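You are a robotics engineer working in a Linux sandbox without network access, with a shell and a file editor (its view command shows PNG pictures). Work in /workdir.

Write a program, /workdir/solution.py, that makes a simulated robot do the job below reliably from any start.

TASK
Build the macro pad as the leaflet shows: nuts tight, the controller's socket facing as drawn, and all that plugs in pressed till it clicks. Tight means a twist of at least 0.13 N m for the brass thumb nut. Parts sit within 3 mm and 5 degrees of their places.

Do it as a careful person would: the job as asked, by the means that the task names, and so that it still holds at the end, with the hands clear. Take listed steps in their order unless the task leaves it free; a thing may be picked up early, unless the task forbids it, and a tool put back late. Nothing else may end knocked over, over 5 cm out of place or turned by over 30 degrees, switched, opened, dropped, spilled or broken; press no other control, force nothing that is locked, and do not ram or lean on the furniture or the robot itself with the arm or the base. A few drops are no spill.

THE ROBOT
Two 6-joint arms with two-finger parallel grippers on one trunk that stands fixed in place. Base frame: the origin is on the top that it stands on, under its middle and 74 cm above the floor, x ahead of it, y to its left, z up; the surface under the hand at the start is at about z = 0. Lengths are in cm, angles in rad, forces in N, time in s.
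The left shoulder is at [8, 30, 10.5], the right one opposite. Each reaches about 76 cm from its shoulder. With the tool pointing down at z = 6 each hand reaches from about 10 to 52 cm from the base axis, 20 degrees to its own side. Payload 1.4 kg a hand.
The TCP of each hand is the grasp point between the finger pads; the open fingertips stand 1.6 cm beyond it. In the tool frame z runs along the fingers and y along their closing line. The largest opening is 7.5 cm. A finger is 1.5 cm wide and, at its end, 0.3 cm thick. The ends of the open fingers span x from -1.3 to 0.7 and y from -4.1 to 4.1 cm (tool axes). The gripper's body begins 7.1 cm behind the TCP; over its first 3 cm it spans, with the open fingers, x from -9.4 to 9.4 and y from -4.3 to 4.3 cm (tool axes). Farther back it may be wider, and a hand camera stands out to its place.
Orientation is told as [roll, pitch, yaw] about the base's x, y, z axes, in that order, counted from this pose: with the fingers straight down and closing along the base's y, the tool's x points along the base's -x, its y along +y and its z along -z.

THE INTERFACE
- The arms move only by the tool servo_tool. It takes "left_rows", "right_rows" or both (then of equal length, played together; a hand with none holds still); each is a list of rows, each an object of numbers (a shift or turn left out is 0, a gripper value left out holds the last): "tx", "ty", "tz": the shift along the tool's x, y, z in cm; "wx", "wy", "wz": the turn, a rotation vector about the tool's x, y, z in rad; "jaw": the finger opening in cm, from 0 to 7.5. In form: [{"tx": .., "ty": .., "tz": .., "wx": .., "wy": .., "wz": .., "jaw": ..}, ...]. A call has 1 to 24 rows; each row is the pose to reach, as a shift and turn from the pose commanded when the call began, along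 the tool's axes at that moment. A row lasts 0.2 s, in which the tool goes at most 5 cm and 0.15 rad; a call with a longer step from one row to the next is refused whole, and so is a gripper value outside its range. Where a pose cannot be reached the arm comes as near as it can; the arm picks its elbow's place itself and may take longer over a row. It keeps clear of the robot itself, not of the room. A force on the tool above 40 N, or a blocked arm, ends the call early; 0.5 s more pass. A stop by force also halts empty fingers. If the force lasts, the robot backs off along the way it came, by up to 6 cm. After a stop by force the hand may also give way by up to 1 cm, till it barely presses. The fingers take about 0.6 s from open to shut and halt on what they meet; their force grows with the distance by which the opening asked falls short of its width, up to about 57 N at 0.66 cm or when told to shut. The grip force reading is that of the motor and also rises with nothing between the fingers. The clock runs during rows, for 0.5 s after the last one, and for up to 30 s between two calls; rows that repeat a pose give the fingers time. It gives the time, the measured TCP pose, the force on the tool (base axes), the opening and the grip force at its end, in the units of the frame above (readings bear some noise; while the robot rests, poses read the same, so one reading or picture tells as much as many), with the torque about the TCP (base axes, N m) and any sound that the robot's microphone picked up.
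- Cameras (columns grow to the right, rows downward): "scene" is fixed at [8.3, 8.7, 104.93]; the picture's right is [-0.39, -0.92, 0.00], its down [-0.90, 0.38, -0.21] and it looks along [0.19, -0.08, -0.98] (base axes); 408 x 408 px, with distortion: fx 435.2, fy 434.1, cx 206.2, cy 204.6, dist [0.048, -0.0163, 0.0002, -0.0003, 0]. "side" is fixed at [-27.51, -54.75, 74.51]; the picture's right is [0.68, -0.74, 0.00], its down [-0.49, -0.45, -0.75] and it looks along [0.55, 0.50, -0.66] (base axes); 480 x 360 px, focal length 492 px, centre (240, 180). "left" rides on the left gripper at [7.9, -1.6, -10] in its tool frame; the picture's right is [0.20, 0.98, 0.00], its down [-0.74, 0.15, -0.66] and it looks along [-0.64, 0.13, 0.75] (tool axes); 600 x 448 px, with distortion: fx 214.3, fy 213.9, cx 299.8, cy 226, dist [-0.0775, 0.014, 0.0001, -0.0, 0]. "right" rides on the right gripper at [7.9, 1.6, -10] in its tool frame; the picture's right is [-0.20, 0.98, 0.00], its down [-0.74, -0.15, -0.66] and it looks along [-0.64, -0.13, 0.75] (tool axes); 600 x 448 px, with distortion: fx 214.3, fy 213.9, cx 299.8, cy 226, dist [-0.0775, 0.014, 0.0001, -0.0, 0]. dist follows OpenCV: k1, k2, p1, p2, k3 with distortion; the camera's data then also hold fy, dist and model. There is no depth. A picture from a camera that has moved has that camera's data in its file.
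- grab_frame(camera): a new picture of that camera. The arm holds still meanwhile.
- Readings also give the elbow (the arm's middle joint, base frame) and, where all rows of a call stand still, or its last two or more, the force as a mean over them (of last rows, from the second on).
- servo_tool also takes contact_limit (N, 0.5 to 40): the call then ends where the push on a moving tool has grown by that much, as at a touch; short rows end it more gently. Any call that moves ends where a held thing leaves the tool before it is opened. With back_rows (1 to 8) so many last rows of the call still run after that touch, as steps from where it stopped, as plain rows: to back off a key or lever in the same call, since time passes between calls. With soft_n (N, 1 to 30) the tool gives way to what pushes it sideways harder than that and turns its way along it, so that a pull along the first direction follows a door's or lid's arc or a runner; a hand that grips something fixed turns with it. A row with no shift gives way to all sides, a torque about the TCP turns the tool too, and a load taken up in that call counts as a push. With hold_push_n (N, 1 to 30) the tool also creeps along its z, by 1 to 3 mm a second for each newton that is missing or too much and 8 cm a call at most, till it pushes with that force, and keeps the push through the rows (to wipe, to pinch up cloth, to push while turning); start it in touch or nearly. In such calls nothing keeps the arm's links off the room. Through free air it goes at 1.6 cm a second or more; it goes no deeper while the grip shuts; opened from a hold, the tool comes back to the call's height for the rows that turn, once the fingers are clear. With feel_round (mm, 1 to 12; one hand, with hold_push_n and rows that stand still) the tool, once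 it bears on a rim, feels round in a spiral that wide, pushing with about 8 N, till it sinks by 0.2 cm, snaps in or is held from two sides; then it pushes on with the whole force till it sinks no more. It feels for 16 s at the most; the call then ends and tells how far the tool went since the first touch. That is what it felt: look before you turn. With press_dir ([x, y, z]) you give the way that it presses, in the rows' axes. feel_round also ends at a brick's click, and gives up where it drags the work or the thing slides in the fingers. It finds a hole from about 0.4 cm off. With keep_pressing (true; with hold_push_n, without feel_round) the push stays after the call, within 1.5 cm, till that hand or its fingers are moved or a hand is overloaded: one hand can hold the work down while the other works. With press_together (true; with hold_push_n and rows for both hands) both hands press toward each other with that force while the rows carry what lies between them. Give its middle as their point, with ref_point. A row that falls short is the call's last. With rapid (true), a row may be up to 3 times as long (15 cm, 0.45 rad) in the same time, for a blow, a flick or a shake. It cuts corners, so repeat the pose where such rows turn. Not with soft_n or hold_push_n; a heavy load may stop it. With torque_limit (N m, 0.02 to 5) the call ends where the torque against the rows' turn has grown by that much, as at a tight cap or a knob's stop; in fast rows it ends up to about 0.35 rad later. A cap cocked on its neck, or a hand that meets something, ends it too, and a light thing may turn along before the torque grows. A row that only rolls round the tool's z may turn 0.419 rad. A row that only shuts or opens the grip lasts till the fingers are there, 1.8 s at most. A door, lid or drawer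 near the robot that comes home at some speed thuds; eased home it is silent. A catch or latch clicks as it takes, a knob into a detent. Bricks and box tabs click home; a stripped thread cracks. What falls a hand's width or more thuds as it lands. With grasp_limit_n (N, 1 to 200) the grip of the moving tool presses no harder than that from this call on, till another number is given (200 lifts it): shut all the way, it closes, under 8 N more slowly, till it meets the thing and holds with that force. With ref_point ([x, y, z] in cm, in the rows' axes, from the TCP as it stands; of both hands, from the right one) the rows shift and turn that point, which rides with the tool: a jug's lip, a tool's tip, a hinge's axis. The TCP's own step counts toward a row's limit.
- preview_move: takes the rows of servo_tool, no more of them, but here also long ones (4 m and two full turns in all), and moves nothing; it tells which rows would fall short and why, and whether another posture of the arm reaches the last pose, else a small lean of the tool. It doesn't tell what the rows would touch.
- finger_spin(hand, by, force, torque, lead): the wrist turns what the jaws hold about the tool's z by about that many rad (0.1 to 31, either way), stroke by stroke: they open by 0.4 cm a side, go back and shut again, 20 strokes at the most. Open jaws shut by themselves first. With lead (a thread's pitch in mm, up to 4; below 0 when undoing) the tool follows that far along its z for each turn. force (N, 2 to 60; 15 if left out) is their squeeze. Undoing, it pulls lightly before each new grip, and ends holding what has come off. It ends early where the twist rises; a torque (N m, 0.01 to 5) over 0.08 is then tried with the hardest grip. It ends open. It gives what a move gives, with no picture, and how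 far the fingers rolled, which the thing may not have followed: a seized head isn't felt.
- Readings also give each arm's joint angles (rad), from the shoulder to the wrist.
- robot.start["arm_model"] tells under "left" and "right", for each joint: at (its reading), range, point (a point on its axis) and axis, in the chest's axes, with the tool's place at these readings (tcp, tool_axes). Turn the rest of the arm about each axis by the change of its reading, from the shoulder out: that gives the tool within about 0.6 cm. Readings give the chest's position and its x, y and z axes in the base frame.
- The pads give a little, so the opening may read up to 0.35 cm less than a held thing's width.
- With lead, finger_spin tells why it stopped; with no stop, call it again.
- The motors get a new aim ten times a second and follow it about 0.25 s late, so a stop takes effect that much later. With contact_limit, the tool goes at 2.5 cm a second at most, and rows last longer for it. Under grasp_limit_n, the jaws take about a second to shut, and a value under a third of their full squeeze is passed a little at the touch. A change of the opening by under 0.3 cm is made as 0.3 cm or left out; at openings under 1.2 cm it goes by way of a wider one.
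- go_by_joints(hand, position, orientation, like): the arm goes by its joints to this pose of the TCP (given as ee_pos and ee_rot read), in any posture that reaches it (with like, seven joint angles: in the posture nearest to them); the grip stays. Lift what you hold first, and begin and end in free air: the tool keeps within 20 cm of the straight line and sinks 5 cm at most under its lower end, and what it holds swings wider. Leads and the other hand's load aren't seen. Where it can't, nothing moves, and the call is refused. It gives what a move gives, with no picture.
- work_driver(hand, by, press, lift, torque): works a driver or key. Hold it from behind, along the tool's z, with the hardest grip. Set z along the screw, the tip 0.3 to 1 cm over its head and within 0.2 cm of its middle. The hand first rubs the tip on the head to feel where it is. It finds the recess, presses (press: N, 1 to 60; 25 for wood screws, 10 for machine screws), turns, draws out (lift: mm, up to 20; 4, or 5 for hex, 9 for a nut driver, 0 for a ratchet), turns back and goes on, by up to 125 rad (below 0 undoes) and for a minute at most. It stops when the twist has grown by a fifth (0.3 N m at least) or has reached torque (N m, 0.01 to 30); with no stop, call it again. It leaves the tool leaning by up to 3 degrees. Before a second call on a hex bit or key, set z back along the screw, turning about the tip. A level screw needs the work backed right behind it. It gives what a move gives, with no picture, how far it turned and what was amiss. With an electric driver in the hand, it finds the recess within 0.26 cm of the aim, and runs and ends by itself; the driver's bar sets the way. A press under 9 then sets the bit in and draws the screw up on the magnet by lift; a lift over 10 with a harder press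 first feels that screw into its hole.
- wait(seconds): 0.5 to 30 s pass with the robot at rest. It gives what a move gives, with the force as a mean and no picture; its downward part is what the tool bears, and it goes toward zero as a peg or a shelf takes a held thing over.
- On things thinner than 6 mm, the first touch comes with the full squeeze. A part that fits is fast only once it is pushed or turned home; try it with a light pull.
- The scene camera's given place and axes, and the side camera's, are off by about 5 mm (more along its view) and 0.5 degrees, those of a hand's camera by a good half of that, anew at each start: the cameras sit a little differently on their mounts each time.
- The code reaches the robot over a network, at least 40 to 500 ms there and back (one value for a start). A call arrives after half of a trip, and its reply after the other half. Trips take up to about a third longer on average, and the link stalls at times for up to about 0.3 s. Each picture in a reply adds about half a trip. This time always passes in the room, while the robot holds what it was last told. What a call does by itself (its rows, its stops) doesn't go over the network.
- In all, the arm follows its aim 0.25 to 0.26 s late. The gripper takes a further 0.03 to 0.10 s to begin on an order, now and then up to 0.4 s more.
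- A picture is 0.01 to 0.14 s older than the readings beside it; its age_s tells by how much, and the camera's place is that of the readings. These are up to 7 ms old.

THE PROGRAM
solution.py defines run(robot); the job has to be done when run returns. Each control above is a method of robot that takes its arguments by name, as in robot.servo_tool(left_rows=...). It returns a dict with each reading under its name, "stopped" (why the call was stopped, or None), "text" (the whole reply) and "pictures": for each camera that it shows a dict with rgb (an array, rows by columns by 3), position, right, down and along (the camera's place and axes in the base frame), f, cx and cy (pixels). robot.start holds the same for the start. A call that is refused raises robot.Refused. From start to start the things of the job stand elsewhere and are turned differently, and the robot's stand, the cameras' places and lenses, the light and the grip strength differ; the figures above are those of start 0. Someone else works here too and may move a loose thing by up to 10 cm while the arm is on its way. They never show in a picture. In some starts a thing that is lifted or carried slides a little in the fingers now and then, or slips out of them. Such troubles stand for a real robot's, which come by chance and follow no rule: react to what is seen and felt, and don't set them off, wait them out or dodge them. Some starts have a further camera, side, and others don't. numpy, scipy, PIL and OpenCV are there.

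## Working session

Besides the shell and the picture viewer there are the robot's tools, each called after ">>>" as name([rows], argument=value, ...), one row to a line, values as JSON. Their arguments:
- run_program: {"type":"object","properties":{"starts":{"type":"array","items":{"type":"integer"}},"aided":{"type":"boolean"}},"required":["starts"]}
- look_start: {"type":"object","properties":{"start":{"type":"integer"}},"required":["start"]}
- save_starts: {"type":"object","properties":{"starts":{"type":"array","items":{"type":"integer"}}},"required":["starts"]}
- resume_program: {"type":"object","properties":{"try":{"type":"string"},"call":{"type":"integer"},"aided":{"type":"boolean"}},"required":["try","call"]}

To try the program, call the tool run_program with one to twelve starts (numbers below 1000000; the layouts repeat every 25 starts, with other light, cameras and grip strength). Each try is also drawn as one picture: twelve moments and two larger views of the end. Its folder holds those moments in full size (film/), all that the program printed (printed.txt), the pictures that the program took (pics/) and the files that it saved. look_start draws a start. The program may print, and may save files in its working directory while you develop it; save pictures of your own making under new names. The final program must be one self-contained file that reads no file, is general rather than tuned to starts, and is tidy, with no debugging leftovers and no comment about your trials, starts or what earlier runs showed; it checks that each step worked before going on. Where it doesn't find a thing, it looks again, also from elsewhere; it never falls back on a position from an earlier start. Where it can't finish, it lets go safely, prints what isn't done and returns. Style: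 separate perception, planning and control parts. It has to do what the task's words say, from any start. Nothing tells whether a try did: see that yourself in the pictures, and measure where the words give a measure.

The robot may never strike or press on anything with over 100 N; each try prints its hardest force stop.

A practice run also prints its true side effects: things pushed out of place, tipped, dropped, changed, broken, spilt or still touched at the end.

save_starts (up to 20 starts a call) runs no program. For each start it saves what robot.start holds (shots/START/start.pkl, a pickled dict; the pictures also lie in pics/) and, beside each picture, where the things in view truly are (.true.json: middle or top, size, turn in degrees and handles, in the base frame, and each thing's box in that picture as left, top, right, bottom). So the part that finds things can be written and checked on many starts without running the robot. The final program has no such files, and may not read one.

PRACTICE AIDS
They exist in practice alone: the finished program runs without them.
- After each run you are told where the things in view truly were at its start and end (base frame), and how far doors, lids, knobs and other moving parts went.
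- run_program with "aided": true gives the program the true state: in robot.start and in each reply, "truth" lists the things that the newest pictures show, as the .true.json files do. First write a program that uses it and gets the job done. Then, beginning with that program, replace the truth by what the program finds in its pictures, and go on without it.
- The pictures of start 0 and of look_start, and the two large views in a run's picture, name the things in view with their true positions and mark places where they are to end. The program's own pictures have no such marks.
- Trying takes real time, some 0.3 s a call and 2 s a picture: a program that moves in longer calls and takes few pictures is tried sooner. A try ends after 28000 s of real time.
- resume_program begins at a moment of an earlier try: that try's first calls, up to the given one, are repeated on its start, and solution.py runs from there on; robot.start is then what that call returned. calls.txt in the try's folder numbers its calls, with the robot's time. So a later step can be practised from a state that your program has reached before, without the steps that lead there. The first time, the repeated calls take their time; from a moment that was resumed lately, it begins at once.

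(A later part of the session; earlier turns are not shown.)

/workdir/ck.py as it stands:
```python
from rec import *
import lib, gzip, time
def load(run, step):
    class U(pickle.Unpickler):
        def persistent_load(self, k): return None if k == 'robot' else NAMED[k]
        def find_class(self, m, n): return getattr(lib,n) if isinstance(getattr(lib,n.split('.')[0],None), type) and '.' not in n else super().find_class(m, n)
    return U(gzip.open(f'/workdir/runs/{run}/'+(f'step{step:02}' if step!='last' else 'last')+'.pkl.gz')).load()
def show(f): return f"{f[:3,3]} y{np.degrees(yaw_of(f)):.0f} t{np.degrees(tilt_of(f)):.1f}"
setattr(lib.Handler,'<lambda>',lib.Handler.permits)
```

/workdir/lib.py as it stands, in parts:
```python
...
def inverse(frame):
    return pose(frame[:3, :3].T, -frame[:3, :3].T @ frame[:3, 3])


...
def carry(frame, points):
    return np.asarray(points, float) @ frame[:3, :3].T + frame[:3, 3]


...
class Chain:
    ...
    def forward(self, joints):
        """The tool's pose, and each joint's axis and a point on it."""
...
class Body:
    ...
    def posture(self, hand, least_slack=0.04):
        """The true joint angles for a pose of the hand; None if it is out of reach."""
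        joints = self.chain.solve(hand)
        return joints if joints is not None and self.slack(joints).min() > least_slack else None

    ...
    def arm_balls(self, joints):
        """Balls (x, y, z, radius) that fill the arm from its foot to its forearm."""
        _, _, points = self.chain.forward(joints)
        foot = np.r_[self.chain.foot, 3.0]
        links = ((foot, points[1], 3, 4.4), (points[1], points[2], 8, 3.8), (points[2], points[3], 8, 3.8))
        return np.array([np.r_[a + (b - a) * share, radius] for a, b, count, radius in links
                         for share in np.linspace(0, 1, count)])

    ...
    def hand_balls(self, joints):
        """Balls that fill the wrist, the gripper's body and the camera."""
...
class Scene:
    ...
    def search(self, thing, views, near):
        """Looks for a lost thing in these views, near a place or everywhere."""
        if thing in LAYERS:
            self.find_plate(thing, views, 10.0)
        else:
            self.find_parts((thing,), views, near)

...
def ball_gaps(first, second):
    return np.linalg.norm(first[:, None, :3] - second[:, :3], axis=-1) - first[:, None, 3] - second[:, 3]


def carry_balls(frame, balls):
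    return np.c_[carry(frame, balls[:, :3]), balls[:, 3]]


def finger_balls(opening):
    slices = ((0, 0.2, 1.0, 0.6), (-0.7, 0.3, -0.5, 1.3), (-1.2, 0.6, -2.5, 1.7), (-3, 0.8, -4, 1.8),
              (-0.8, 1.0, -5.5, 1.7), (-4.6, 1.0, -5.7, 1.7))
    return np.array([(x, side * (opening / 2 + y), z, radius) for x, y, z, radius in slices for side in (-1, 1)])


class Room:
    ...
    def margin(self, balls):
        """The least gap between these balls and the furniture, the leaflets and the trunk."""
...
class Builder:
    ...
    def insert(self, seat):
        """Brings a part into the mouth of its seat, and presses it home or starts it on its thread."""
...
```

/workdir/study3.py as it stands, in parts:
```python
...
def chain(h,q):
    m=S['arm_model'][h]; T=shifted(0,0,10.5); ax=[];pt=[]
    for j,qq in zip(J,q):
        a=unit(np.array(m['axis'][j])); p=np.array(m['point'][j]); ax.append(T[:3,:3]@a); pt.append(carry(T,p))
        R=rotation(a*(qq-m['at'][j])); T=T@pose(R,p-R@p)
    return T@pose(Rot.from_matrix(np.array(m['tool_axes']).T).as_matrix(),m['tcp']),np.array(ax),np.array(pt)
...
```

```bash
cd /workdir && cat src/70_job.py
```

```text
# ================================================================ control: the job

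TOUCH, FIRM = 4.0, 9.0               # N with which a part is set on its seat, and worked into its mouth
SINK = 0.5                           # how far below a seat's rim the hand aims, to rest on it as lightly
PLUG_FORCES = (14.0, 22.0, 30.0)
SPIN_JAW, NUT_TIPS = 1.4, 2.6        # the fingers' opening for running a nut down, and their ends' height meanwhile
WINDOW_JAW = 3.4                     # the widest that the fingers open within the top frame's window
SNUG, TIGHT = 0.08, 0.21             # N m
ATTEMPTS = 5


class Fitter:
    """Feels a small part that an arm holds into its seat."""

    def __init__(self, handler, arm, seat, target):
        self.handler, self.arm, self.seat, self.target = handler, arm, seat, target
        self.pad, self.clicks = handler.scene.pad, arm.clicks
        self.heights = []         # at which the part has come to rest on the rim
        self.lowered = 0.0        # how much lower in the hand it has turned out to be
        self.screwed = False

    def offset(self):
        """Where the part is from its seat, in the pad's axes."""
        return carry(inverse(self.pad), (self.arm.hand @ self.arm.held)[:3, 3]) - self.seat.place

    def hand_at(self, across, height, yaw):
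        return self.pad @ shifted(*across, height) @ self.target @ flat_pose(yaw=yaw) @ inverse(self.arm.held)

    def clicked(self):
        return self.arm.clicks > self.clicks

    def depth(self):
        """How far the part is below the rim."""
        return max(self.seat.rim, np.median(self.heights)) - self.offset()[2]

    def sunk(self):
        return self.clicked() or self.depth() > min(0.6 * self.seat.drop, 0.28)

    def touch_rim(self, across, yaw, errors):
        """Sets the part down a little beside its seat, where its height is known, and so finds how it lies in the hand.

        The errors of height that were found like this before tell whether it is the rim that it stands on.
        False if it stands on something much higher.
        """
        arm, seat = self.arm, self.seat
        clear = PAD_TOP + 0.7 - seat.place[2]
        self.handler.travel(arm, self.hand_at(across, clear, yaw))
        self.pad = see_pad(self.handler.scene, self.handler.look(arm))
        arm.settle(self.hand_at(across, clear - 0.5, yaw), 0.12, 7.0)
        arm.follow([self.hand_at(across, seat.rim + 0.3, yaw)], stride=0.7)
        arm.press(TOUCH)
        self.pad = see_pad(self.handler.scene, self.handler.look(arm))
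        error, usual = self.offset()[2] - seat.rim + self.lowered, np.median(errors[-7:])
        errors.append(error)
        lower = (error if abs(error - usual) < 0.19 else usual) - self.lowered
        ray = arm.held[:3, 3] - arm.body.camera_in_hand()[:3, 3]
        arm.held = shifted(*ray * lower / ray[2]) @ arm.held
        self.heights, self.lowered = [seat.rim], self.lowered + lower
        return error < usual + 0.35

    def work_in(self):
        """Coaxes a part that has caught in its seat's mouth to sink."""
        if self.seat.part is KNOB:
            self.arm.nudge(list(disc(0.45, 0)[::3]) + [(0, 0, 0)])
        elif self.depth() > 0.07:
            self.arm.press(FIRM, twist=0.07)
            if not self.sunk():
                self.arm.press(TOUCH)

    def seek(self, search, hops):
        """Hops about the seat till the part sinks into it; False if it does not."""
        arm, lift = self.arm, 0.4 + min(self.seat.drop, 0.6)
        aim, lags = np.zeros(2), []      # how far the hand's aim has been shifted, and how the part stood from that
        for _ in range(hops):
            if self.sunk():
                break
            search.missed(self.offset()[:2])
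            lags.append(self.offset()[:2] - aim)
            shift = search.best() - np.mean(lags[1:][-3:] or lags, 0) - aim
            aim, across = aim + shift, self.pad[:2, :2] @ shift
            arm.nudge([(0, 0, SINK + lift)] + [(*across, z) for z in (SINK + lift, SINK + lift - 0.1, SINK, SINK / 2, 0, 0)])
            if -0.3 < self.depth() < 0.07:
                self.heights.append(self.offset()[2])
            if not self.sunk():
                self.work_in()
        return self.sunk()

    def press(self):
        """Presses ever harder till there is a click, and eases off."""
        for force in PLUG_FORCES:
            if not self.clicked():
                self.arm.press(force)
        self.arm.press(2)

    def press_home(self):
        """Presses the part till it clicks, and lets it go; False, with the part in the hand again, if it does not click.

        A part that is askew in the fingers jams or pops out again, so then it is pressed on its top.
        """
        arm, part, grasp, frame = self.arm, self.seat.part, self.arm.grasp, levelled(self.arm.hand @ self.arm.held, 0)
        self.press()
        self.handler.let_go(arm, WINDOW_JAW)
        if not self.clicked():
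            frame = shifted(z=self.seat.place[2] + self.seat.rim - self.seat.drop) @ frame
            above = tool_pose(carry(frame, [0, 0, part.top + FINGERTIP + 0.4]), yaw_of(frame) + grasp.yaw)
            arm.set_jaw(0.6)
            arm.settle(above, 0.08, tries=4)
            self.press()
            arm.follow([shifted(z=0.6) @ above])
        if not self.clicked():
            arm.thing, arm.held, self.lowered = part, self.handler.close_on(arm, part, frame, grasp, part.top + 0.3), 0.0
        return self.clicked()

    def screw_on(self):
        """Gives a nut its first turn, and lets it go."""
        low, _ = self.handler.planner.stroke(self.arm.body, self.seat, self.pad)
        self.arm.press(TOUCH)
        self.arm.twirl(self.arm.hand[:3, 3], low, None, 0.14, hold_push_n=TOUCH)
        self.screwed = True
        self.handler.let_go(self.arm)
        return True


def see_pad(scene, view, strictly=False):
    """The pad's frame as a view shows it; strictly, None unless the view shows it well."""
    pad, good = scene.pad_in(view)
    if pad is None:
        raise Trouble("the pad is not where it was")
    return pad if good or not strictly else None


class Builder:
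    """The leaflet's steps."""

    def __init__(self, robot):
        self.handler = Handler(robot)
        self.scene, self.planner = self.handler.scene, self.handler.planner
        self.finds = collections.defaultdict(list)      # layer: how far from their places its seats were found
        self.errors = {arm: [0.08, 0.08] for arm in self.handler.arms}      # how far off the heights of the parts in its hand were
        self.filled = set()                             # seats

    def steps(self):
        steps = [("look round", self.handler.survey, ()), ("set up the base", self.set_up_base, ())]
        steps += [(f"lay the {plate.name}", self.lay, (plate,)) for plate in LAYERS[1:]]
        steps.append(("look for the small parts", self.take_stock, ()))
        for which, seat in zip(("first", "second"), NUT_SEATS):
            steps += [(f"start the {which} nut", self.insert, (seat,)), (f"tighten the {which} nut", self.tighten, (seat,))]
        return steps + [(f"plug in the {seat.part.name}", self.insert, (seat,)) for seat in PLUG_SEATS]

    def pad(self):
        self.handler.locate(self.scene.top)
        return self.scene.pad

    def set_up_base(self):
        """Leaves the base where it stands if the hands can work there, and moves it if not.

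        Before that, with no pad in a leaning hand's way yet, the small parts are brought out of cramped places.
        """
        for part in PARTS:
            self.attempt(self.handler.bring_out, (part,))
        self.handler.recover()
        for _ in range(8):
            base = self.handler.uncover(BASE)
            move = self.planner.resiting(base)
            if move is None:
                return self.scene.note_top(BASE, base, self.planner.pad_on(base))
            self.handler.put_aside(BASE, move)
        raise Trouble("there is no place for the base")

    def take_stock(self):
        self.scene.take_stock(self.handler.tour(self.handler.look))

    def look_past(self, arm, target):
        """The pad's frame, seen from beside it, since the plate in the hand would hide it."""
        hand = self.scene.pad @ target @ inverse(arm.held)
        for spot in self.planner.viewpoints(arm.body, self.handler.lens, arm.opening, arm.thing, arm.held, hand)[:3]:
            self.handler.travel(arm, spot)
            pad = see_pad(self.scene, self.handler.look(arm), strictly=True)
            if pad is not None:
                return pad
        self.scene.lose(self.scene.top, self.scene.marks[self.scene.top].frame)
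        raise Trouble("the pad is not to be seen past the plate")

    def is_threaded(self, arm):
        """Whether a view shows both holes of the plate in the hand below the posts' tops."""
        view = self.handler.look(arm)
        holes = carry(view.hand @ arm.held, [(u, 0, -arm.thing.thickness) for u in (-POST_U, POST_U)])
        return view.shows_load and holes[:, 2].max() < POST_TOP - 0.35

    def thread(self, arm, target, across):
        """Lowers the plate in the hand over the posts; gives the pad's frame, or None if the plate stays on top of them."""
        plate, pad = arm.thing, self.look_past(arm, target)
        hand = pad @ shifted(*across, POST_TOP - LAYER_TOP[plate] + plate.thickness) @ target @ inverse(arm.held)
        arm.follow([raised(arm.body, hand, 7.5), shifted(z=1.0) @ hand], stride=2.0)
        arm.settle(shifted(z=0.6) @ hand, 0.12, 9.0)
        arm.follow([shifted(z=-SINK) @ hand], stride=0.4)
        for turn in (1, -1):
            if arm.hand[2, 3] > hand[2, 3] - 0.25:
                arm.nudge(spiral(0.18, 0.45, 3 * turn) + np.clip(hand - arm.hand, -0.3, 0.3)[:3, 3] * [0.7, 0.7, 0])
        if arm.hand[2, 3] < hand[2, 3] - 0.15:
            arm.nudge([(0, 0, -0.2), (0, 0, -0.4)])
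            for _ in range(2):
                if self.is_threaded(arm):
                    return pad
                arm.nudge(spiral(0.2, 0.5, 3) + np.clip(hand - arm.hand, -0.3, 0.3)[:3, 3] * [0.7, 0.7, 0])
        lowest = carry(arm.hand @ arm.held, plate.corners)[:, 2].min()
        arm.follow([shifted(z=PAD_TOP + 1.0 - lowest) @ arm.hand], stride=1.0)
        return None

    def lower(self, plate):
        """Fetches a plate and lets it down over the posts; False if it is not seen to lie flat there."""
        arm, target = self.handler.fetch(plate, self.planner.stack_landings(plate, self.pad()))
        for across in ((0, 0), (0, 0), (0.2, 0), (-0.2, 0), (0, 0.2), (0, -0.2)):
            pad = self.thread(arm, target, across)
            if pad is not None or norm(turn_vector(arm.grasp.hand @ arm.held)) > 0.2:
                break
        if pad is None:
            raise Trouble(f"the {plate.name} does not go over the posts")
        tips = carry(arm.hand, fingertips(arm.opening))[:, 2].min()
        room = min(tips - LAYER_TOP[self.scene.top], (arm.hand @ arm.held)[2, 3] - LAYER_TOP[plate]) - 0.1
        if room > 0.15:
            arm.follow([shifted(z=-room) @ arm.hand], stride=0.5)
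        self.scene.last_seen[plate] = pad @ target
        self.handler.let_go(arm)
        return self.scene.note_laid(plate, pad @ target, pad, self.handler.look(arm))

    def lay(self, plate):
        pad, frame = self.pad(), self.handler.locate(plate)
        home = turned_like(plate, pad @ shifted(z=LAYER_TOP[plate]), frame)
        if lies_at(frame, home):
            self.scene.note_top(plate, frame, pad)
        elif not self.lower(plate):
            raise Trouble(f"the {plate.name} does not lie flat on the stack")

    def insert(self, seat):
        """Brings a part into the mouth of its seat, and presses it home or starts it on its thread."""
        if seat in self.filled:
            return
        arm, target = self.handler.fetch(seat.part, self.planner.seat_landings(seat, self.pad()))
        fitter, finds = Fitter(self.handler, arm, seat, target), self.finds[seat.layer]
        middle, aside = np.sum(finds + [(0, 0)], 0) / (len(finds) + 1), 0.22 if seat.part is CONTROLLER else 0.35
        try:
            for side, yaw in ((1, 0.0), (-1, 0.035), (1, -0.035), (-1, 0.0)):
                if fitter.touch_rim(middle + [0, aside * side], yaw, self.errors[arm]) and fitter.seek(SeatSearch(middle), 14):
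                    found = fitter.offset()[:2]
                    if fitter.screw_on() if seat.part is NUT else fitter.press_home():
                        return finds.append(found)
            raise Trouble(f"the {seat.part.name} does not go into its seat")
        finally:
            if fitter.clicked() or fitter.screwed:
                self.filled.add(seat)
                arm.thing = None

    def reach_nut(self, arm, seat, yaw):
        """Sets the open fingers round a nut on its post; gives the grasp point's place."""
        tips = [seat.place[0], 0, NUT_TIPS + FINGERTIP]
        self.handler.travel(arm, tool_pose(carry(self.scene.pad, tips) + 2.2 * UP, yaw), NUT_OPENING)
        place = carry(see_pad(self.scene, self.handler.look(arm)), tips)
        arm.settle(tool_pose(place + 1.7 * UP, yaw), 0.15)
        arm.follow([tool_pose(place, yaw)], stride=0.7)
        return place

    def tighten(self, seat):
        """Runs a nut down in quick strokes, then pulls it tight in slow ones with the hardest grip."""
        pad = self.pad()
        arm = min(self.handler.arms, key=lambda arm: min(self.planner.approaches(arm.body, seat, pad), default=(math.inf,))[0]
                  + 0.02 * distance(arm.hand, pad))
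        low, high = self.planner.stroke(arm.body, seat, pad)
        self.handler.park(arm.other)
        snug, pulls = False, 0
        for stroke in range(int(75 / (high - low))):
            if stroke % 6 == 0:
                place = self.reach_nut(arm, seat, high)
            arm.settle(tool_pose(place, high), tries=2)
            if snug:
                arm.set_jaw(0)
                snug = arm.twirl(arm.hand[:3, 3], high - 1.1, None, 0.05, torque_limit=TIGHT)
                pulls = pulls + 1 if snug else 0
            else:
                snug = arm.twirl(place, low, SPIN_JAW, 0.36, rapid=True, torque_limit=SNUG)
            arm.set_jaw(NUT_OPENING)
            if pulls == 2:
                return arm.follow([shifted(z=2.5) @ arm.hand])
            arm.twirl(place, high, None, 0.36, rapid=True)
        raise Trouble("the nut does not get tight")

    def attempt(self, step, arguments):
        """Does a step, clearing up and trying again after a trouble; gives the last trouble if it never works."""
        trouble = None
        for _ in range(ATTEMPTS):
            try:
                self.handler.recover()
                step(*arguments)
                return None
            except Trouble as latest:
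                trouble = latest
        return trouble

    def withdraw(self):
        for arm in self.handler.arms:
            self.handler.park(arm)


def run(robot):
    builder = Builder(robot)
    steps = builder.steps()
    for index, (name, step, arguments) in enumerate(steps):
        trouble = builder.attempt(step, arguments)
        if trouble:
            print(f"Could not {name}: {trouble}.")
            print("Not done:", "; ".join(name for name, _, _ in steps[index:]))
            break
    else:
        print("The macro pad is built.")
    trouble = builder.attempt(builder.withdraw, ())
    if trouble:
        print(f"Could not withdraw the hands: {trouble}.")
```

```bash
cd /workdir && cat src/50_room.py; cat tmp/sc.py; cat tmp/exp8.py
```

```text
# ================================================================ planning: ways through the air

# The trunk between the arms, as balls (x, y, z, radius).
MAST = np.array([(0, 0, 0, 6.2), (0, 0, 3.5, 6.2), (0, 0, 8, 4.8), (0, 0, 12, 3.8)]
                + [(-0.25 * (z - 12), 0, z, 3.4) for z in range(16, 50, 4)], float)
BENCH_GAPS = (2.6, 4.4)           # from the table's right edge to the bench beside it: at the near end, and farther on
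BENCH_PIPE = (3.7, 8.3, 1.1)      # a pipe along the bench: gap, z, radius
LEAFLET_SLOPE = 1.08
CRUISE = 8.6          # the grasp point's height between places
DETOURS = ((), (30.0,), (22.0,), (26.0, 0.8), (32.0, 0.4), (20.0, 0.4))      # inner radius, fan
NO_LOAD = np.zeros((0, 4))


def ball_gaps(first, second):
    return np.linalg.norm(first[:, None, :3] - second[:, :3], axis=-1) - first[:, None, 3] - second[:, 3]


def carry_balls(frame, balls):
    return np.c_[carry(frame, balls[:, :3]), balls[:, 3]]


def finger_balls(opening):
    slices = ((0, 0.2, 1.0, 0.6), (-0.7, 0.3, -0.5, 1.3), (-1.2, 0.6, -2.5, 1.7), (-3, 0.8, -4, 1.8),
              (-0.8, 1.0, -5.5, 1.7), (-4.6, 1.0, -5.7, 1.7))
    return np.array([(x, side * (opening / 2 + y), z, radius) for x, y, z, radius in slices for side in (-1, 1)])


class Room:
    """What the arms have to keep clear of."""

    def __init__(self, scene):
        self.scene = scene

    def margin(self, balls):
        """The least gap between these balls and the furniture, the leaflets and the trunk."""
        x, y, z, radius = balls.T
        beyond = self.scene.table_end - y
        gaps = [np.interp(x, (10, 14), BENCH_GAPS) - beyond - radius, ball_gaps(balls, MAST),
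                np.hypot(BENCH_PIPE[0] - beyond, BENCH_PIPE[1] - z) - BENCH_PIPE[2] - radius]
        if x.max() > 35:
            feet, places = self.scene.leaflets.T[:, :, None]
            front = (feet - x) * math.sin(LEAFLET_SLOPE) + z * math.cos(LEAFLET_SLOPE)
            gaps.append(np.hypot(np.maximum(front, 0), np.maximum(np.abs(y - places) - 1 - 0.09 * z, 0)) - radius)
        return min(gap.min() for gap in gaps)

    def headroom(self, balls):
        """The least gap between these balls and the things on the table."""
        low = balls[balls[:, 2] - balls[:, 3] < 6]
        return (low[:, 2] - low[:, 3] - np.maximum(self.scene.heights(low[:, :3], 1.5), 1.2)).min() if len(low) else math.inf

    def clearance(self, body, hand, opening=WIDE_OPEN, load=NO_LOAD, others=NO_LOAD):
        """The least gap of an arm with its hand at this pose to the room, to itself and to other balls."""
        joints = body.posture(hand, 0.015)
        if joints is None:
            return -math.inf
        links, gripper = body.arm_balls(joints), body.hand_balls(joints)
        moving = np.vstack([gripper[:-2], carry_balls(hand, np.vstack([finger_balls(opening), load]))])
        whole = np.vstack([moving, gripper[-2:], links[11:]])
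        return min(self.margin(whole), self.headroom(gripper), ball_gaps(moving, links[:10]).min(),
                   ball_gaps(whole, others).min(initial=99) - 1.0)

    def above(self, body, hand, height, *bulk):
        """A pose over another at about this height: straight above it if that is clear, else a little aside."""
        def worth(option):
            return min(self.clearance(body, option, *bulk), 1.5) - 0.15 * distance(option, hand) - 0.3 * max(height - option[2, 3], 0)

        straight = raised(body, hand, height)
        if worth(straight) > 1.0:
            return straight
        aside = [raised(body, shifted(*shift) @ hand, height) for reach in (2.5, 5.0) for shift in disc(reach, 0)[::3]]
        return max([straight] + aside, key=worth)

    def parking(self, body):
        """Where a hand waits."""
        for bearing in np.sign(body.chain.foot[1]) * np.radians([45, 30, 15, 0]):
            hand = tool_pose([*(body.chain.foot + 22 * np.array([math.cos(bearing), math.sin(bearing)])), 11], bearing)
            if self.clearance(body, hand) > 3.5:
                break
        return hand


def raised(body, hand, height):
    """The pose above another at this height; where the arm can't get there, as high as it can."""
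    for level in np.arange(height, hand[2, 3], -1.0):
        higher = body.leaning(shifted(z=level - hand[2, 3]) @ hand, 0.2)
        if higher is not None:
            return higher
    return hand


def sweep(body, start, end, inner=None, fan=math.pi):
    """Poses from one pose to another round the arm's foot, by way of an inner radius within a fan if one is given."""
    def polar(hand):
        away = hand[:2, 3] - body.chain.foot
        bearing = math.atan2(away[1], away[0])
        return np.array([norm(away), bearing, hand[2, 3], wrapped(hand_yaw(hand) - bearing)])

    marks = [polar(start), polar(end)]
    leans = [pose(rotation(-UP * hand_yaw(hand)) @ hand[:3, :3]) for hand in (start, end)]
    if inner is not None:
        marks[1:1] = [np.r_[inner, np.clip(mark[1], -fan, fan), max(mark[2], CRUISE), mark[3]] for mark in marks]
    legs = [max(math.hypot(b[0] - a[0], (b[1] - a[1]) * max(a[0], b[0]), b[2] - a[2]) / 4.0,
                abs(b[1] + b[3] - a[1] - a[3]) / 0.135, abs(b[3] - a[3]) / 0.2, 1e-3) for a, b in zip(marks, marks[1:])]
    count = math.ceil(max(sum(legs), norm(turn_vector(inverse(leans[0]) @ leans[1])) / 0.1))
    stations, path = np.cumsum([0] + legs) / sum(legs), []
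    for share in np.arange(1, count) / count:
        reach, bearing, height, turn = (np.interp(share, stations, values) for values in np.array(marks).T)
        spot = body.chain.foot + reach * np.array([math.cos(bearing), math.sin(bearing)])
        hand = flat_pose(*spot, height, bearing + turn) @ blend(*leans, share)
        leant = body.leaning(hand)
        path.append(hand if leant is None else leant)
    return path + [end]


def route(room, body, start, goal, opening=WIDE_OPEN, load=NO_LOAD, others=NO_LOAD):
    """Poses that lead up from the start, across and down to the goal; None if no way is clear."""
    def clear(hand):
        return room.clearance(body, hand, opening, load, others)

    def sag(hand):
        return CRUISE - 3.6 - carry(hand, load[:, :3])[:, 2].min(initial=99)

    if clear(goal) < -0.5:
        return None
    first, last = (room.above(body, hand, CRUISE, opening, load, others) for hand in (start, goal))
    wanted, least = min(2.0, clear(first), clear(last)) - 0.4, min(0.0, clear(first), clear(last)) - 0.3
    ways = []
    for detour in DETOURS:
        path = sweep(body, first, last, *detour)
        gap = min(clear(hand) for hand in path)
        droop = max(map(sag, path)) - max(sag(first), sag(last), 0)
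        if gap > least and droop < 1.6:
            ways.append((max(wanted - gap, droop), [first] + path + [goal]))
            if ways[-1][0] <= 0:
                break
    return min(ways, key=lambda way: way[0], default=(0, None))[1]


class Survey:
    """Chooses the places to look from, so that the table is seen twice and from many postures."""

    GOOD = 4.5      # pixels per cm
    LEAST_GAIN = {"left": 4, "right": 14}      # cells

    def __init__(self, room, lens, variant, near=None):
        self.room, self.lens, self.variant, self.grid = room, lens, variant, Grid(2.0)
        self.points = self.grid.points(0.5)
        x, y = self.grid.x, self.grid.y
        wanted = (x > 1) & (x < 54) & (y < min(28, room.scene.kit_end)) if near is None else np.hypot(x - near[0, 3], y - near[1, 3]) < 13
        wanted &= np.hypot(x, y) > 7
        self.wanted = {"left": wanted & (y > -6), "right": wanted & (y < 8)}
        self.seen = np.zeros(self.grid.shape)
        self.candidates, self.rolls = {}, {"left": [], "right": []}

    def concerns(self, body):
        return self.wanted[body.side].sum() > 20

    def _cover(self, camera, clear):
        pixels = self.lens.project(carry(inverse(camera), self.points))
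        steep = camera[2, 3] / np.linalg.norm(self.points - camera[:3, 3], axis=-1)
        return clear(pixels) & (level_sharpness(self.lens, camera, self.points) * steep > self.GOOD)

    def add(self, view):
        self.rolls[view.body.side].append(view.body.joints(view.reading)[5])
        self.seen += self._cover(view.camera, lambda pixels: view.shows(pixels, 12))

    def _prepare(self, body):
        free = cv2.erode(beside_gripper(self.lens, body, WIDE_OPEN), np.ones((25, 25)), borderValue=0)
        found = []
        for reach, bearing, turn, pitch in itertools.product(
                (17, 25, 33, 39), np.radians(np.arange(-100, 101, 20) + 7 * self.variant % 20), (-1.7, -0.85, 0, 0.85, 1.7), (0.25, 0)):
            spot = body.chain.foot + reach * np.array([math.cos(bearing), math.sin(bearing)])
            hand = tool_pose([*spot, 11.5], bearing + turn, pitch)
            joints = body.posture(hand, 0.06)
            if joints is not None:
                cover = self._cover(hand @ body.camera_in_hand(),
                                    lambda pixels: sample(free, pixels, cv2.INTER_NEAREST, cv2.BORDER_CONSTANT) > 0)
                found.append((hand, joints, cover))
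        return found

    def next_way(self, body, start, others):
        """The way to the pose that shows most of the wanted cells still unseen; None if none is worth it."""
        if body.side not in self.candidates:
            self.candidates[body.side] = self._prepare(body)
        need = np.select([self.seen == 0, self.seen == 1], [1.0, 0.3]) * self.wanted[body.side]
        need *= self.grid.y > self.room.scene.table_end
        options, here = self.candidates[body.side], body.chain.solve(start, stretch=True)
        gains = np.array([need[cover].sum() for _, _, cover in options])
        effort = np.array([1 + 0.12 * np.abs(joints - here).max()
                           + 0.3 * (np.abs(self.rolls[body.side] - joints[5]) < 0.6).sum() for _, joints, _ in options])
        for index in np.argsort(-gains / effort):
            hand = options[index][0]
            if gains[index] >= self.LEAST_GAIN[body.side] and self.room.clearance(body, hand, others=others) > 3.5:
                way = route(self.room, body, start, hand, others=others)
                if way is not None:
                    del options[index]
                    return way
        return None


import sys,re; sys.path.insert(0,'/workdir')
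from ck import *
B=load('046_start4',1); H=B.handler
o=pickle.load(open('/workdir/runs/055_start4/self.pkl','rb'))
pts=[];free=[]
for x in o:
    body=(H.right if x['side']=='right' else H.left).body
    m=re.search(r"\(row (\d+): (.*?); short by ([\d.]+) cm",x['text'])
    if not m: free.append((body,x['hs'][-1],x)); continue
    k=int(m[1])-x['n']-1
    if k<1 or 'body' not in m[2]: continue
    s=float(m[3]); step=x['rs'][k-1]-x['rs'][k]
    if s>step+0.3: continue
    pts.append((body,blend(x['hs'][k],x['hs'][k-1],s/step),x,x['rs'][k]+s))
print(len(pts),len(free))
if __name__=='__main__':
    rows=[]
    for body,h,x,r in pts:
        j=body.posture(h,0); L=body.arm_balls(j); G=body.hand_balls(j)
        mv=np.vstack([G[:-2],carry_balls(h,finger_balls(3.0))]); g=ball_gaps(mv,L[:10]); a,b=np.unravel_index(g.argmin(),g.shape)
        rows.append((x['side']=='right',x['z'],x['turn'],x['pitch'],x['roll'],r,g.min(),a,b,H.room.margin(np.vstack([mv,L[11:]]))))
    R=np.array(rows)
    for s in (1,0):
      for lo in np.arange(-1.9,1.9,0.475):
        k=(R[:,0]==s)&(R[:,2]>=lo)&(R[:,2]<lo+.475)
        if k.any(): print(s,round(lo+.24,1),k.sum(),'r',np.percentile(R[k,5],[0,50,100]),'gap',np.percentile(R[k,6],[0,10,50,90,100]),collections.Counter((int(a),int(b)) for a,b in R[k][:,7:9]).most_common(3))
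    print(H.right.body.mount[:3,3],H.left.body.mount[:3,3])
def run(robot):
  OPT['limit'] = 900
  try:
    B = restore(robot, '046_start4', 1); H = B.handler; S = B.scene
    P(B.attempt(B.set_up_base, ()))
  except BaseException: P('EXCEPTION', traceback.format_exc()[-1200:])
  finally: P('end real', time.time() - D.t0)
```

```bash
cd /workdir && cat > tmp/sc2.py <<'EOF'
import sys; sys.path.insert(0,'/workdir'); sys.path.insert(0,'/workdir/tmp')
from sc import *
np.set_printoptions(precision=1,suppress=True,linewidth=200)
rows=[]
for body,h,x,r in pts:
    j=body.posture(h,0); L=body.arm_balls(j); G=body.hand_balls(j)
    mv=np.vstack([G[:-2],carry_balls(h,finger_balls(3.0))]); g=ball_gaps(mv,L[:10]); a,b=np.unravel_index(g.argmin(),g.shape)
    tool,axes,points=body.chain.forward(j)
    sh=carry(inverse(h),points[1]); ft=carry(inverse(h),np.r_[body.chain.foot,3.0])
    rows.append([g.min(),a,b,x['side']=='right',x['z'],x['turn'],x['pitch'],x['roll'],r,*sh,*ft,H.room.margin(np.vstack([mv,L[11:]]))])
R=np.array(rows); R=R[np.argsort(-R[:,0])]
print('gap a b right z turn pitch roll r | shoulder in hand | foot in hand | margin')
for r in R[:70]: print(r)
print(collections.Counter(re.search(r"\(row (\d+): (.*?); short",x['text'])[2] for _,_,x,_ in pts))
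print(x.keys())
EOF
python3 tmp/sc2.py
```

```text
495 3
gap a b right z turn pitch roll r | shoulder in hand | foot in hand | margin
[  8.9   6.    2.    0.    2.   -1.6   0.6   0.   19.2   3.4 -17.5  -8.   -0.1 -19.2  -1.3   0.5]
[ 7.4 11.   7.   1.   9.   1.1  0.5  0.  18.6  6.7 15.4  1.8  4.6 16.7  9.2 -4.3]
[  6.7  11.    5.    1.    2.   -1.    0.5   0.   13.8   8.9 -10.9  -4.6   6.5 -11.9   2.7  16.4]
[  6.1   6.    2.    1.    2.   -1.    0.3  -0.1  14.    7.8 -11.1  -5.8   7.1 -12.    1.8  17.6]
[  5.3   6.    2.    1.    2.   -1.9   0.6  -0.3  14.7  -1.8 -14.4  -6.2  -5.4 -13.7   0.6  19.4]
[ 5.2 25.   2.   1.   2.   1.2  0.3  0.3 12.7  4.6 12.3 -4.1  3.8 11.6  3.6 22.8]
[  4.8  24.    2.    1.    4.5  -1.4   0.5  -0.2  13.2   2.  -12.6  -2.6  -0.8 -12.4   4.6  17.8]
[ 4.8 21.   1.   0.   2.   1.2  0.6  0.1 12.   6.1 11.1 -4.5  2.9 11.4  2.6 31.5]
[  4.5  11.    5.    0.    2.   -1.    0.4  -0.3  11.3   6.7 -10.3  -3.2   5.1  -9.2   4.3   3.7]
[  4.3   6.    2.    1.    2.   -1.5   0.3   0.   14.9   2.  -13.2  -8.3   1.  -14.9  -0.8  21.5]
[  4.2  24.    2.    1.    4.5  -1.3   0.6  -0.   12.6   5.  -10.9  -3.9   2.1 -12.1   3.2  12.6]
[  4.   24.    2.    1.    4.5  -1.2   0.5  -0.   12.3   5.2 -10.4  -3.9   2.8 -11.6   3.4  13.4]
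[ 3.9  8.   2.   0.   2.   1.6  0.7  0.2 12.2  2.7 12.1 -6.  -0.9 12.2  0.9 31.2]
[ 3.8 21.   2.   0.   7.   1.1  0.6  0.  11.8  5.   9.5 -0.6  1.9 10.5  6.5 29. ]
[ 3.8 21.   2.   0.   4.5  1.5  0.5  0.3 12.1  0.3 11.9 -2.3 -2.1 10.9  5.  27.6]
[  3.8   6.    2.    1.    2.   -1.6   0.4  -0.   14.3   1.9 -12.7  -8.4   0.2 -14.3  -1.   20.7]
[ 3.7 11.   2.   1.   2.  -0.8  0.2  0.  11.9  8.5 -7.3 -6.8  8.6 -8.2  0.9  9.3]
[ 3.6  5.   2.   1.   2.   1.8  0.1  0.2 13.7 -2.9 12.7 -6.6 -3.1 13.3  1.2 20. ]
[ 3.5  8.   2.   1.   2.   1.5  0.5 -0.  12.6  4.2 11.2 -7.4  1.6 12.5 -0.2  1.7]
[  3.4  11.    5.    0.    2.   -1.1   0.6   0.   13.6   8.3 -11.3  -4.4   5.1 -12.4   2.6   0.7]
[ 3.4 11.   2.   1.   2.  -0.7 -0.1 -0.  13.7  7.7 -7.8 -9.5 10.2 -8.9 -2.2 15.9]
[  3.3   6.    2.    1.    4.5  -0.9  -0.2   0.   13.7   5.8  -9.5  -7.    8.3 -11.    0.2  14.4]
[  3.2   6.    2.    1.    2.   -1.4   0.5   0.1  12.8   5.2 -10.2  -8.4   3.3 -12.4  -1.2  11.5]
[ 3.2 24.   2.   1.   2.  -0.9  0.2 -0.2 10.4  6.4 -8.4 -5.7  6.4 -8.   2.1 23.7]
[ 3.2 11.   4.   0.   2.   0.8  0.4 -0.  10.9  9.1  6.8 -5.1  7.6  7.5  2.5 27.9]
[  3.1   6.    2.    1.    2.   -1.3   0.3  -0.   12.8   4.  -10.9  -7.7   3.4 -12.4  -0.1  21.2]
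[ 3.1 25.   2.   0.   7.   1.   0.3 -0.1 11.5  5.5  8.5 -2.5  4.8 10.   5.1 21.1]
[ 3.   5.   2.   1.   2.   1.7 -0.1 -0.  14.5 -3.4 12.3 -8.1 -2.4 14.3 -0.7  5.7]
[  3.   24.    2.    1.    7.   -1.4   0.5   0.1  12.5   3.  -10.6  -3.9   0.8 -12.7   3.3  12.9]
[ 2.9  8.   2.   1.   2.   1.7 -0.  -0.  14.3 -2.4 12.2 -8.5 -2.  14.2 -1.  15.7]
[  2.8   6.    2.    1.    4.5  -1.6  -0.    0.   13.7  -0.4 -11.8  -6.    0.3 -13.7   1.5  15.6]
[  2.8   6.    2.    1.    2.   -1.8   0.5   0.3  15.7   2.1 -10.5 -12.9   0.  -14.3  -6.5  19.8]
[ 2.8  8.   2.   1.   2.   1.3  0.3 -0.  12.2  4.3 10.3 -7.6  3.8 11.6 -0.  21.8]
[  2.8   6.    2.    1.    2.   -1.3   0.    0.2  15.5   2.4 -11.  -11.5   3.5 -14.4  -4.7  14.1]
[ 2.7  8.   2.   1.   2.   1.7  0.4 -0.  13.7  0.8 11.9 -8.9 -1.2 13.6 -1.6  4.4]
[ 2.7 11.   4.   1.   2.  -0.9  0.4  0.   9.2  7.2 -6.4 -6.   5.6 -7.2  1.6 23.3]
[  2.7  24.    2.    0.    7.   -1.1   0.2  -0.   11.6   4.5  -8.9  -2.8   4.8 -10.2   4.9   3.2]
[ 2.7  8.   2.   1.   4.5  1.2  0.2 -0.1 12.8  3.9 10.1 -6.4  4.2 12.2  1.1  2.8]
[ 2.7 25.   2.   1.   7.   1.7  0.4 -0.  13.  -1.3 11.2 -4.4 -3.1 12.9  2.9 19.2]
[ 2.6 11.   5.   1.   7.  -0.5  0.3  0.  11.   8.3 -4.8 -1.4  8.2 -5.4  6.4 11.5]
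[ 2.6 20.   2.   1.   7.  -0.6  0.2  0.  10.1  6.9 -5.3 -2.   7.1 -6.   5.7 14.2]
[ 2.6 11.   4.   1.   2.  -0.9  0.5  0.1 10.9  8.6 -6.7 -6.2  6.9 -8.5  1.2 20.7]
[ 2.6 18.   0.   1.   2.  -1.1  0.6 -0.   9.2  7.1 -7.2 -5.4  4.2 -8.1  1.8 21.7]
[  2.5  24.    2.    1.    7.   -1.4   0.3   0.   12.2   1.2 -10.6  -3.3   0.2 -12.1   4.3  12.8]
[ 2.5 18.   0.   1.   2.  -1.2  0.7 -0.   9.3  6.9 -7.6 -5.4  3.6 -8.5  1.6 21.7]
[ 2.5 11.   4.   1.   4.5  1.   0.1 -0.  12.2  5.7  8.9 -5.6  6.7 10.1  2.   6.1]
[ 2.4  8.   2.   0.   4.5  1.7  0.5  0.2 11.9 -0.4 11.  -5.1 -3.3 11.3  2.1 14.9]
[ 2.4 25.   2.   0.   4.5  1.   0.2  0.1 10.5  5.2  8.3 -3.8  4.9  8.5  4.  21.4]
[  2.4  11.    5.    0.    2.   -1.2   0.7   0.   12.1   7.1 -10.3  -5.2   3.8 -11.4   1.7  18.9]
[ 2.4  8.   2.   1.   2.   1.3 -0.2 -0.  13.8  1.5 11.4 -9.   3.6 13.2 -1.7  6.4]
[ 2.4  8.   2.   1.   2.   1.5  0.6  0.  11.6  3.7 10.3 -7.8  0.8 11.6 -0.7  5.4]
[ 2.4 11.   4.   1.   2.   1.4  0.6 -0.  11.7  5.4 10.1 -6.8  2.6 11.4  0.3 27.8]
[ 2.4 21.   2.   0.   7.   1.3  0.   0.3 11.1  2.2  9.5 -0.3  2.8  8.8  7.4  9.1]
[ 2.3 11.   6.   0.   7.   0.1  0.5  0.3 10.7  9.3  1.3  1.   7.7 -0.4  8.4 28.5]
[ 2.3 11.   2.   1.   2.  -0.5  0.  -0.3  9.8  7.1 -5.8 -7.   8.6 -4.8  0.5 10.3]
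[ 2.3  8.   2.   0.   2.   1.2  0.4  0.   9.8  5.7  8.  -6.7  4.   9.   0.8 15.2]
[  2.3  11.    4.    0.    2.   -1.2   0.4   0.   11.4   5.7  -9.4  -6.9   4.3 -10.6   0.7  17.2]
[ 2.3 11.   5.   1.   4.5 -0.6  0.4  0.  10.1  8.1 -5.3 -3.2  7.1 -5.9  4.5 14.5]
[ 2.2 21.   2.   1.   7.   1.2  0.4  0.2 10.6  3.1  9.  -0.6  1.5  8.8  7.  24.4]
[ 2.2 20.   2.   1.   7.  -0.5  0.2 -0.1  9.4  6.8 -4.2 -1.8  7.1 -4.2  6.  15.7]
[  2.1  24.    2.    1.    4.5  -1.8   0.7  -0.3  11.   -1.  -10.7  -4.3  -4.7  -9.8   2.5  25.2]
[ 2.1  8.   2.   0.   4.5  1.7  0.7 -0.1 12.5  2.3 10.6 -7.  -1.2 12.5 -0.4 26.4]
[  2.1   6.    2.    1.    2.   -1.2  -0.2   0.2  14.8   2.2 -10.4 -11.2   4.4 -13.5  -4.4   9.4]
[  2.    6.    2.    1.    2.   -1.5   0.1  -0.2  11.    0.7 -10.8  -6.2   0.6 -10.9   1.5  20.7]
[ 2.  25.   1.   0.   2.   1.1  0.5 -0.   9.1  5.8  7.3 -6.6  3.8  8.3  0.9 25.8]
[ 2.   8.   2.   0.   2.   1.9  0.3  0.  13.8 -2.3 11.3 -9.4 -3.7 13.2 -2.  18. ]
[ 2.  11.   4.   1.   2.  -0.5  0.2  0.  12.1 10.2 -5.1 -6.7 10.7 -5.7  1.  22. ]
[ 2.  25.   2.   1.   4.5  1.5  0.5  0.2 10.6  0.6 10.3 -3.7 -1.6  9.9  3.7 25. ]
[  2.    6.    2.    1.    4.5  -1.4   0.   -0.   12.5   0.9 -10.6  -6.    1.7 -12.4   1.5   9.7]
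[ 1.9 11.   5.   1.   2.   1.   0.5  0.  12.3  8.8  9.2 -4.7  6.6 10.1  2.6 23.5]
Counter({"the arm would meet the robot's body": 495})
dict_keys(['side', 'bearing', 'z', 'turn', 'pitch', 'roll', 'rs', 'hs', 'n', 'text'])
```

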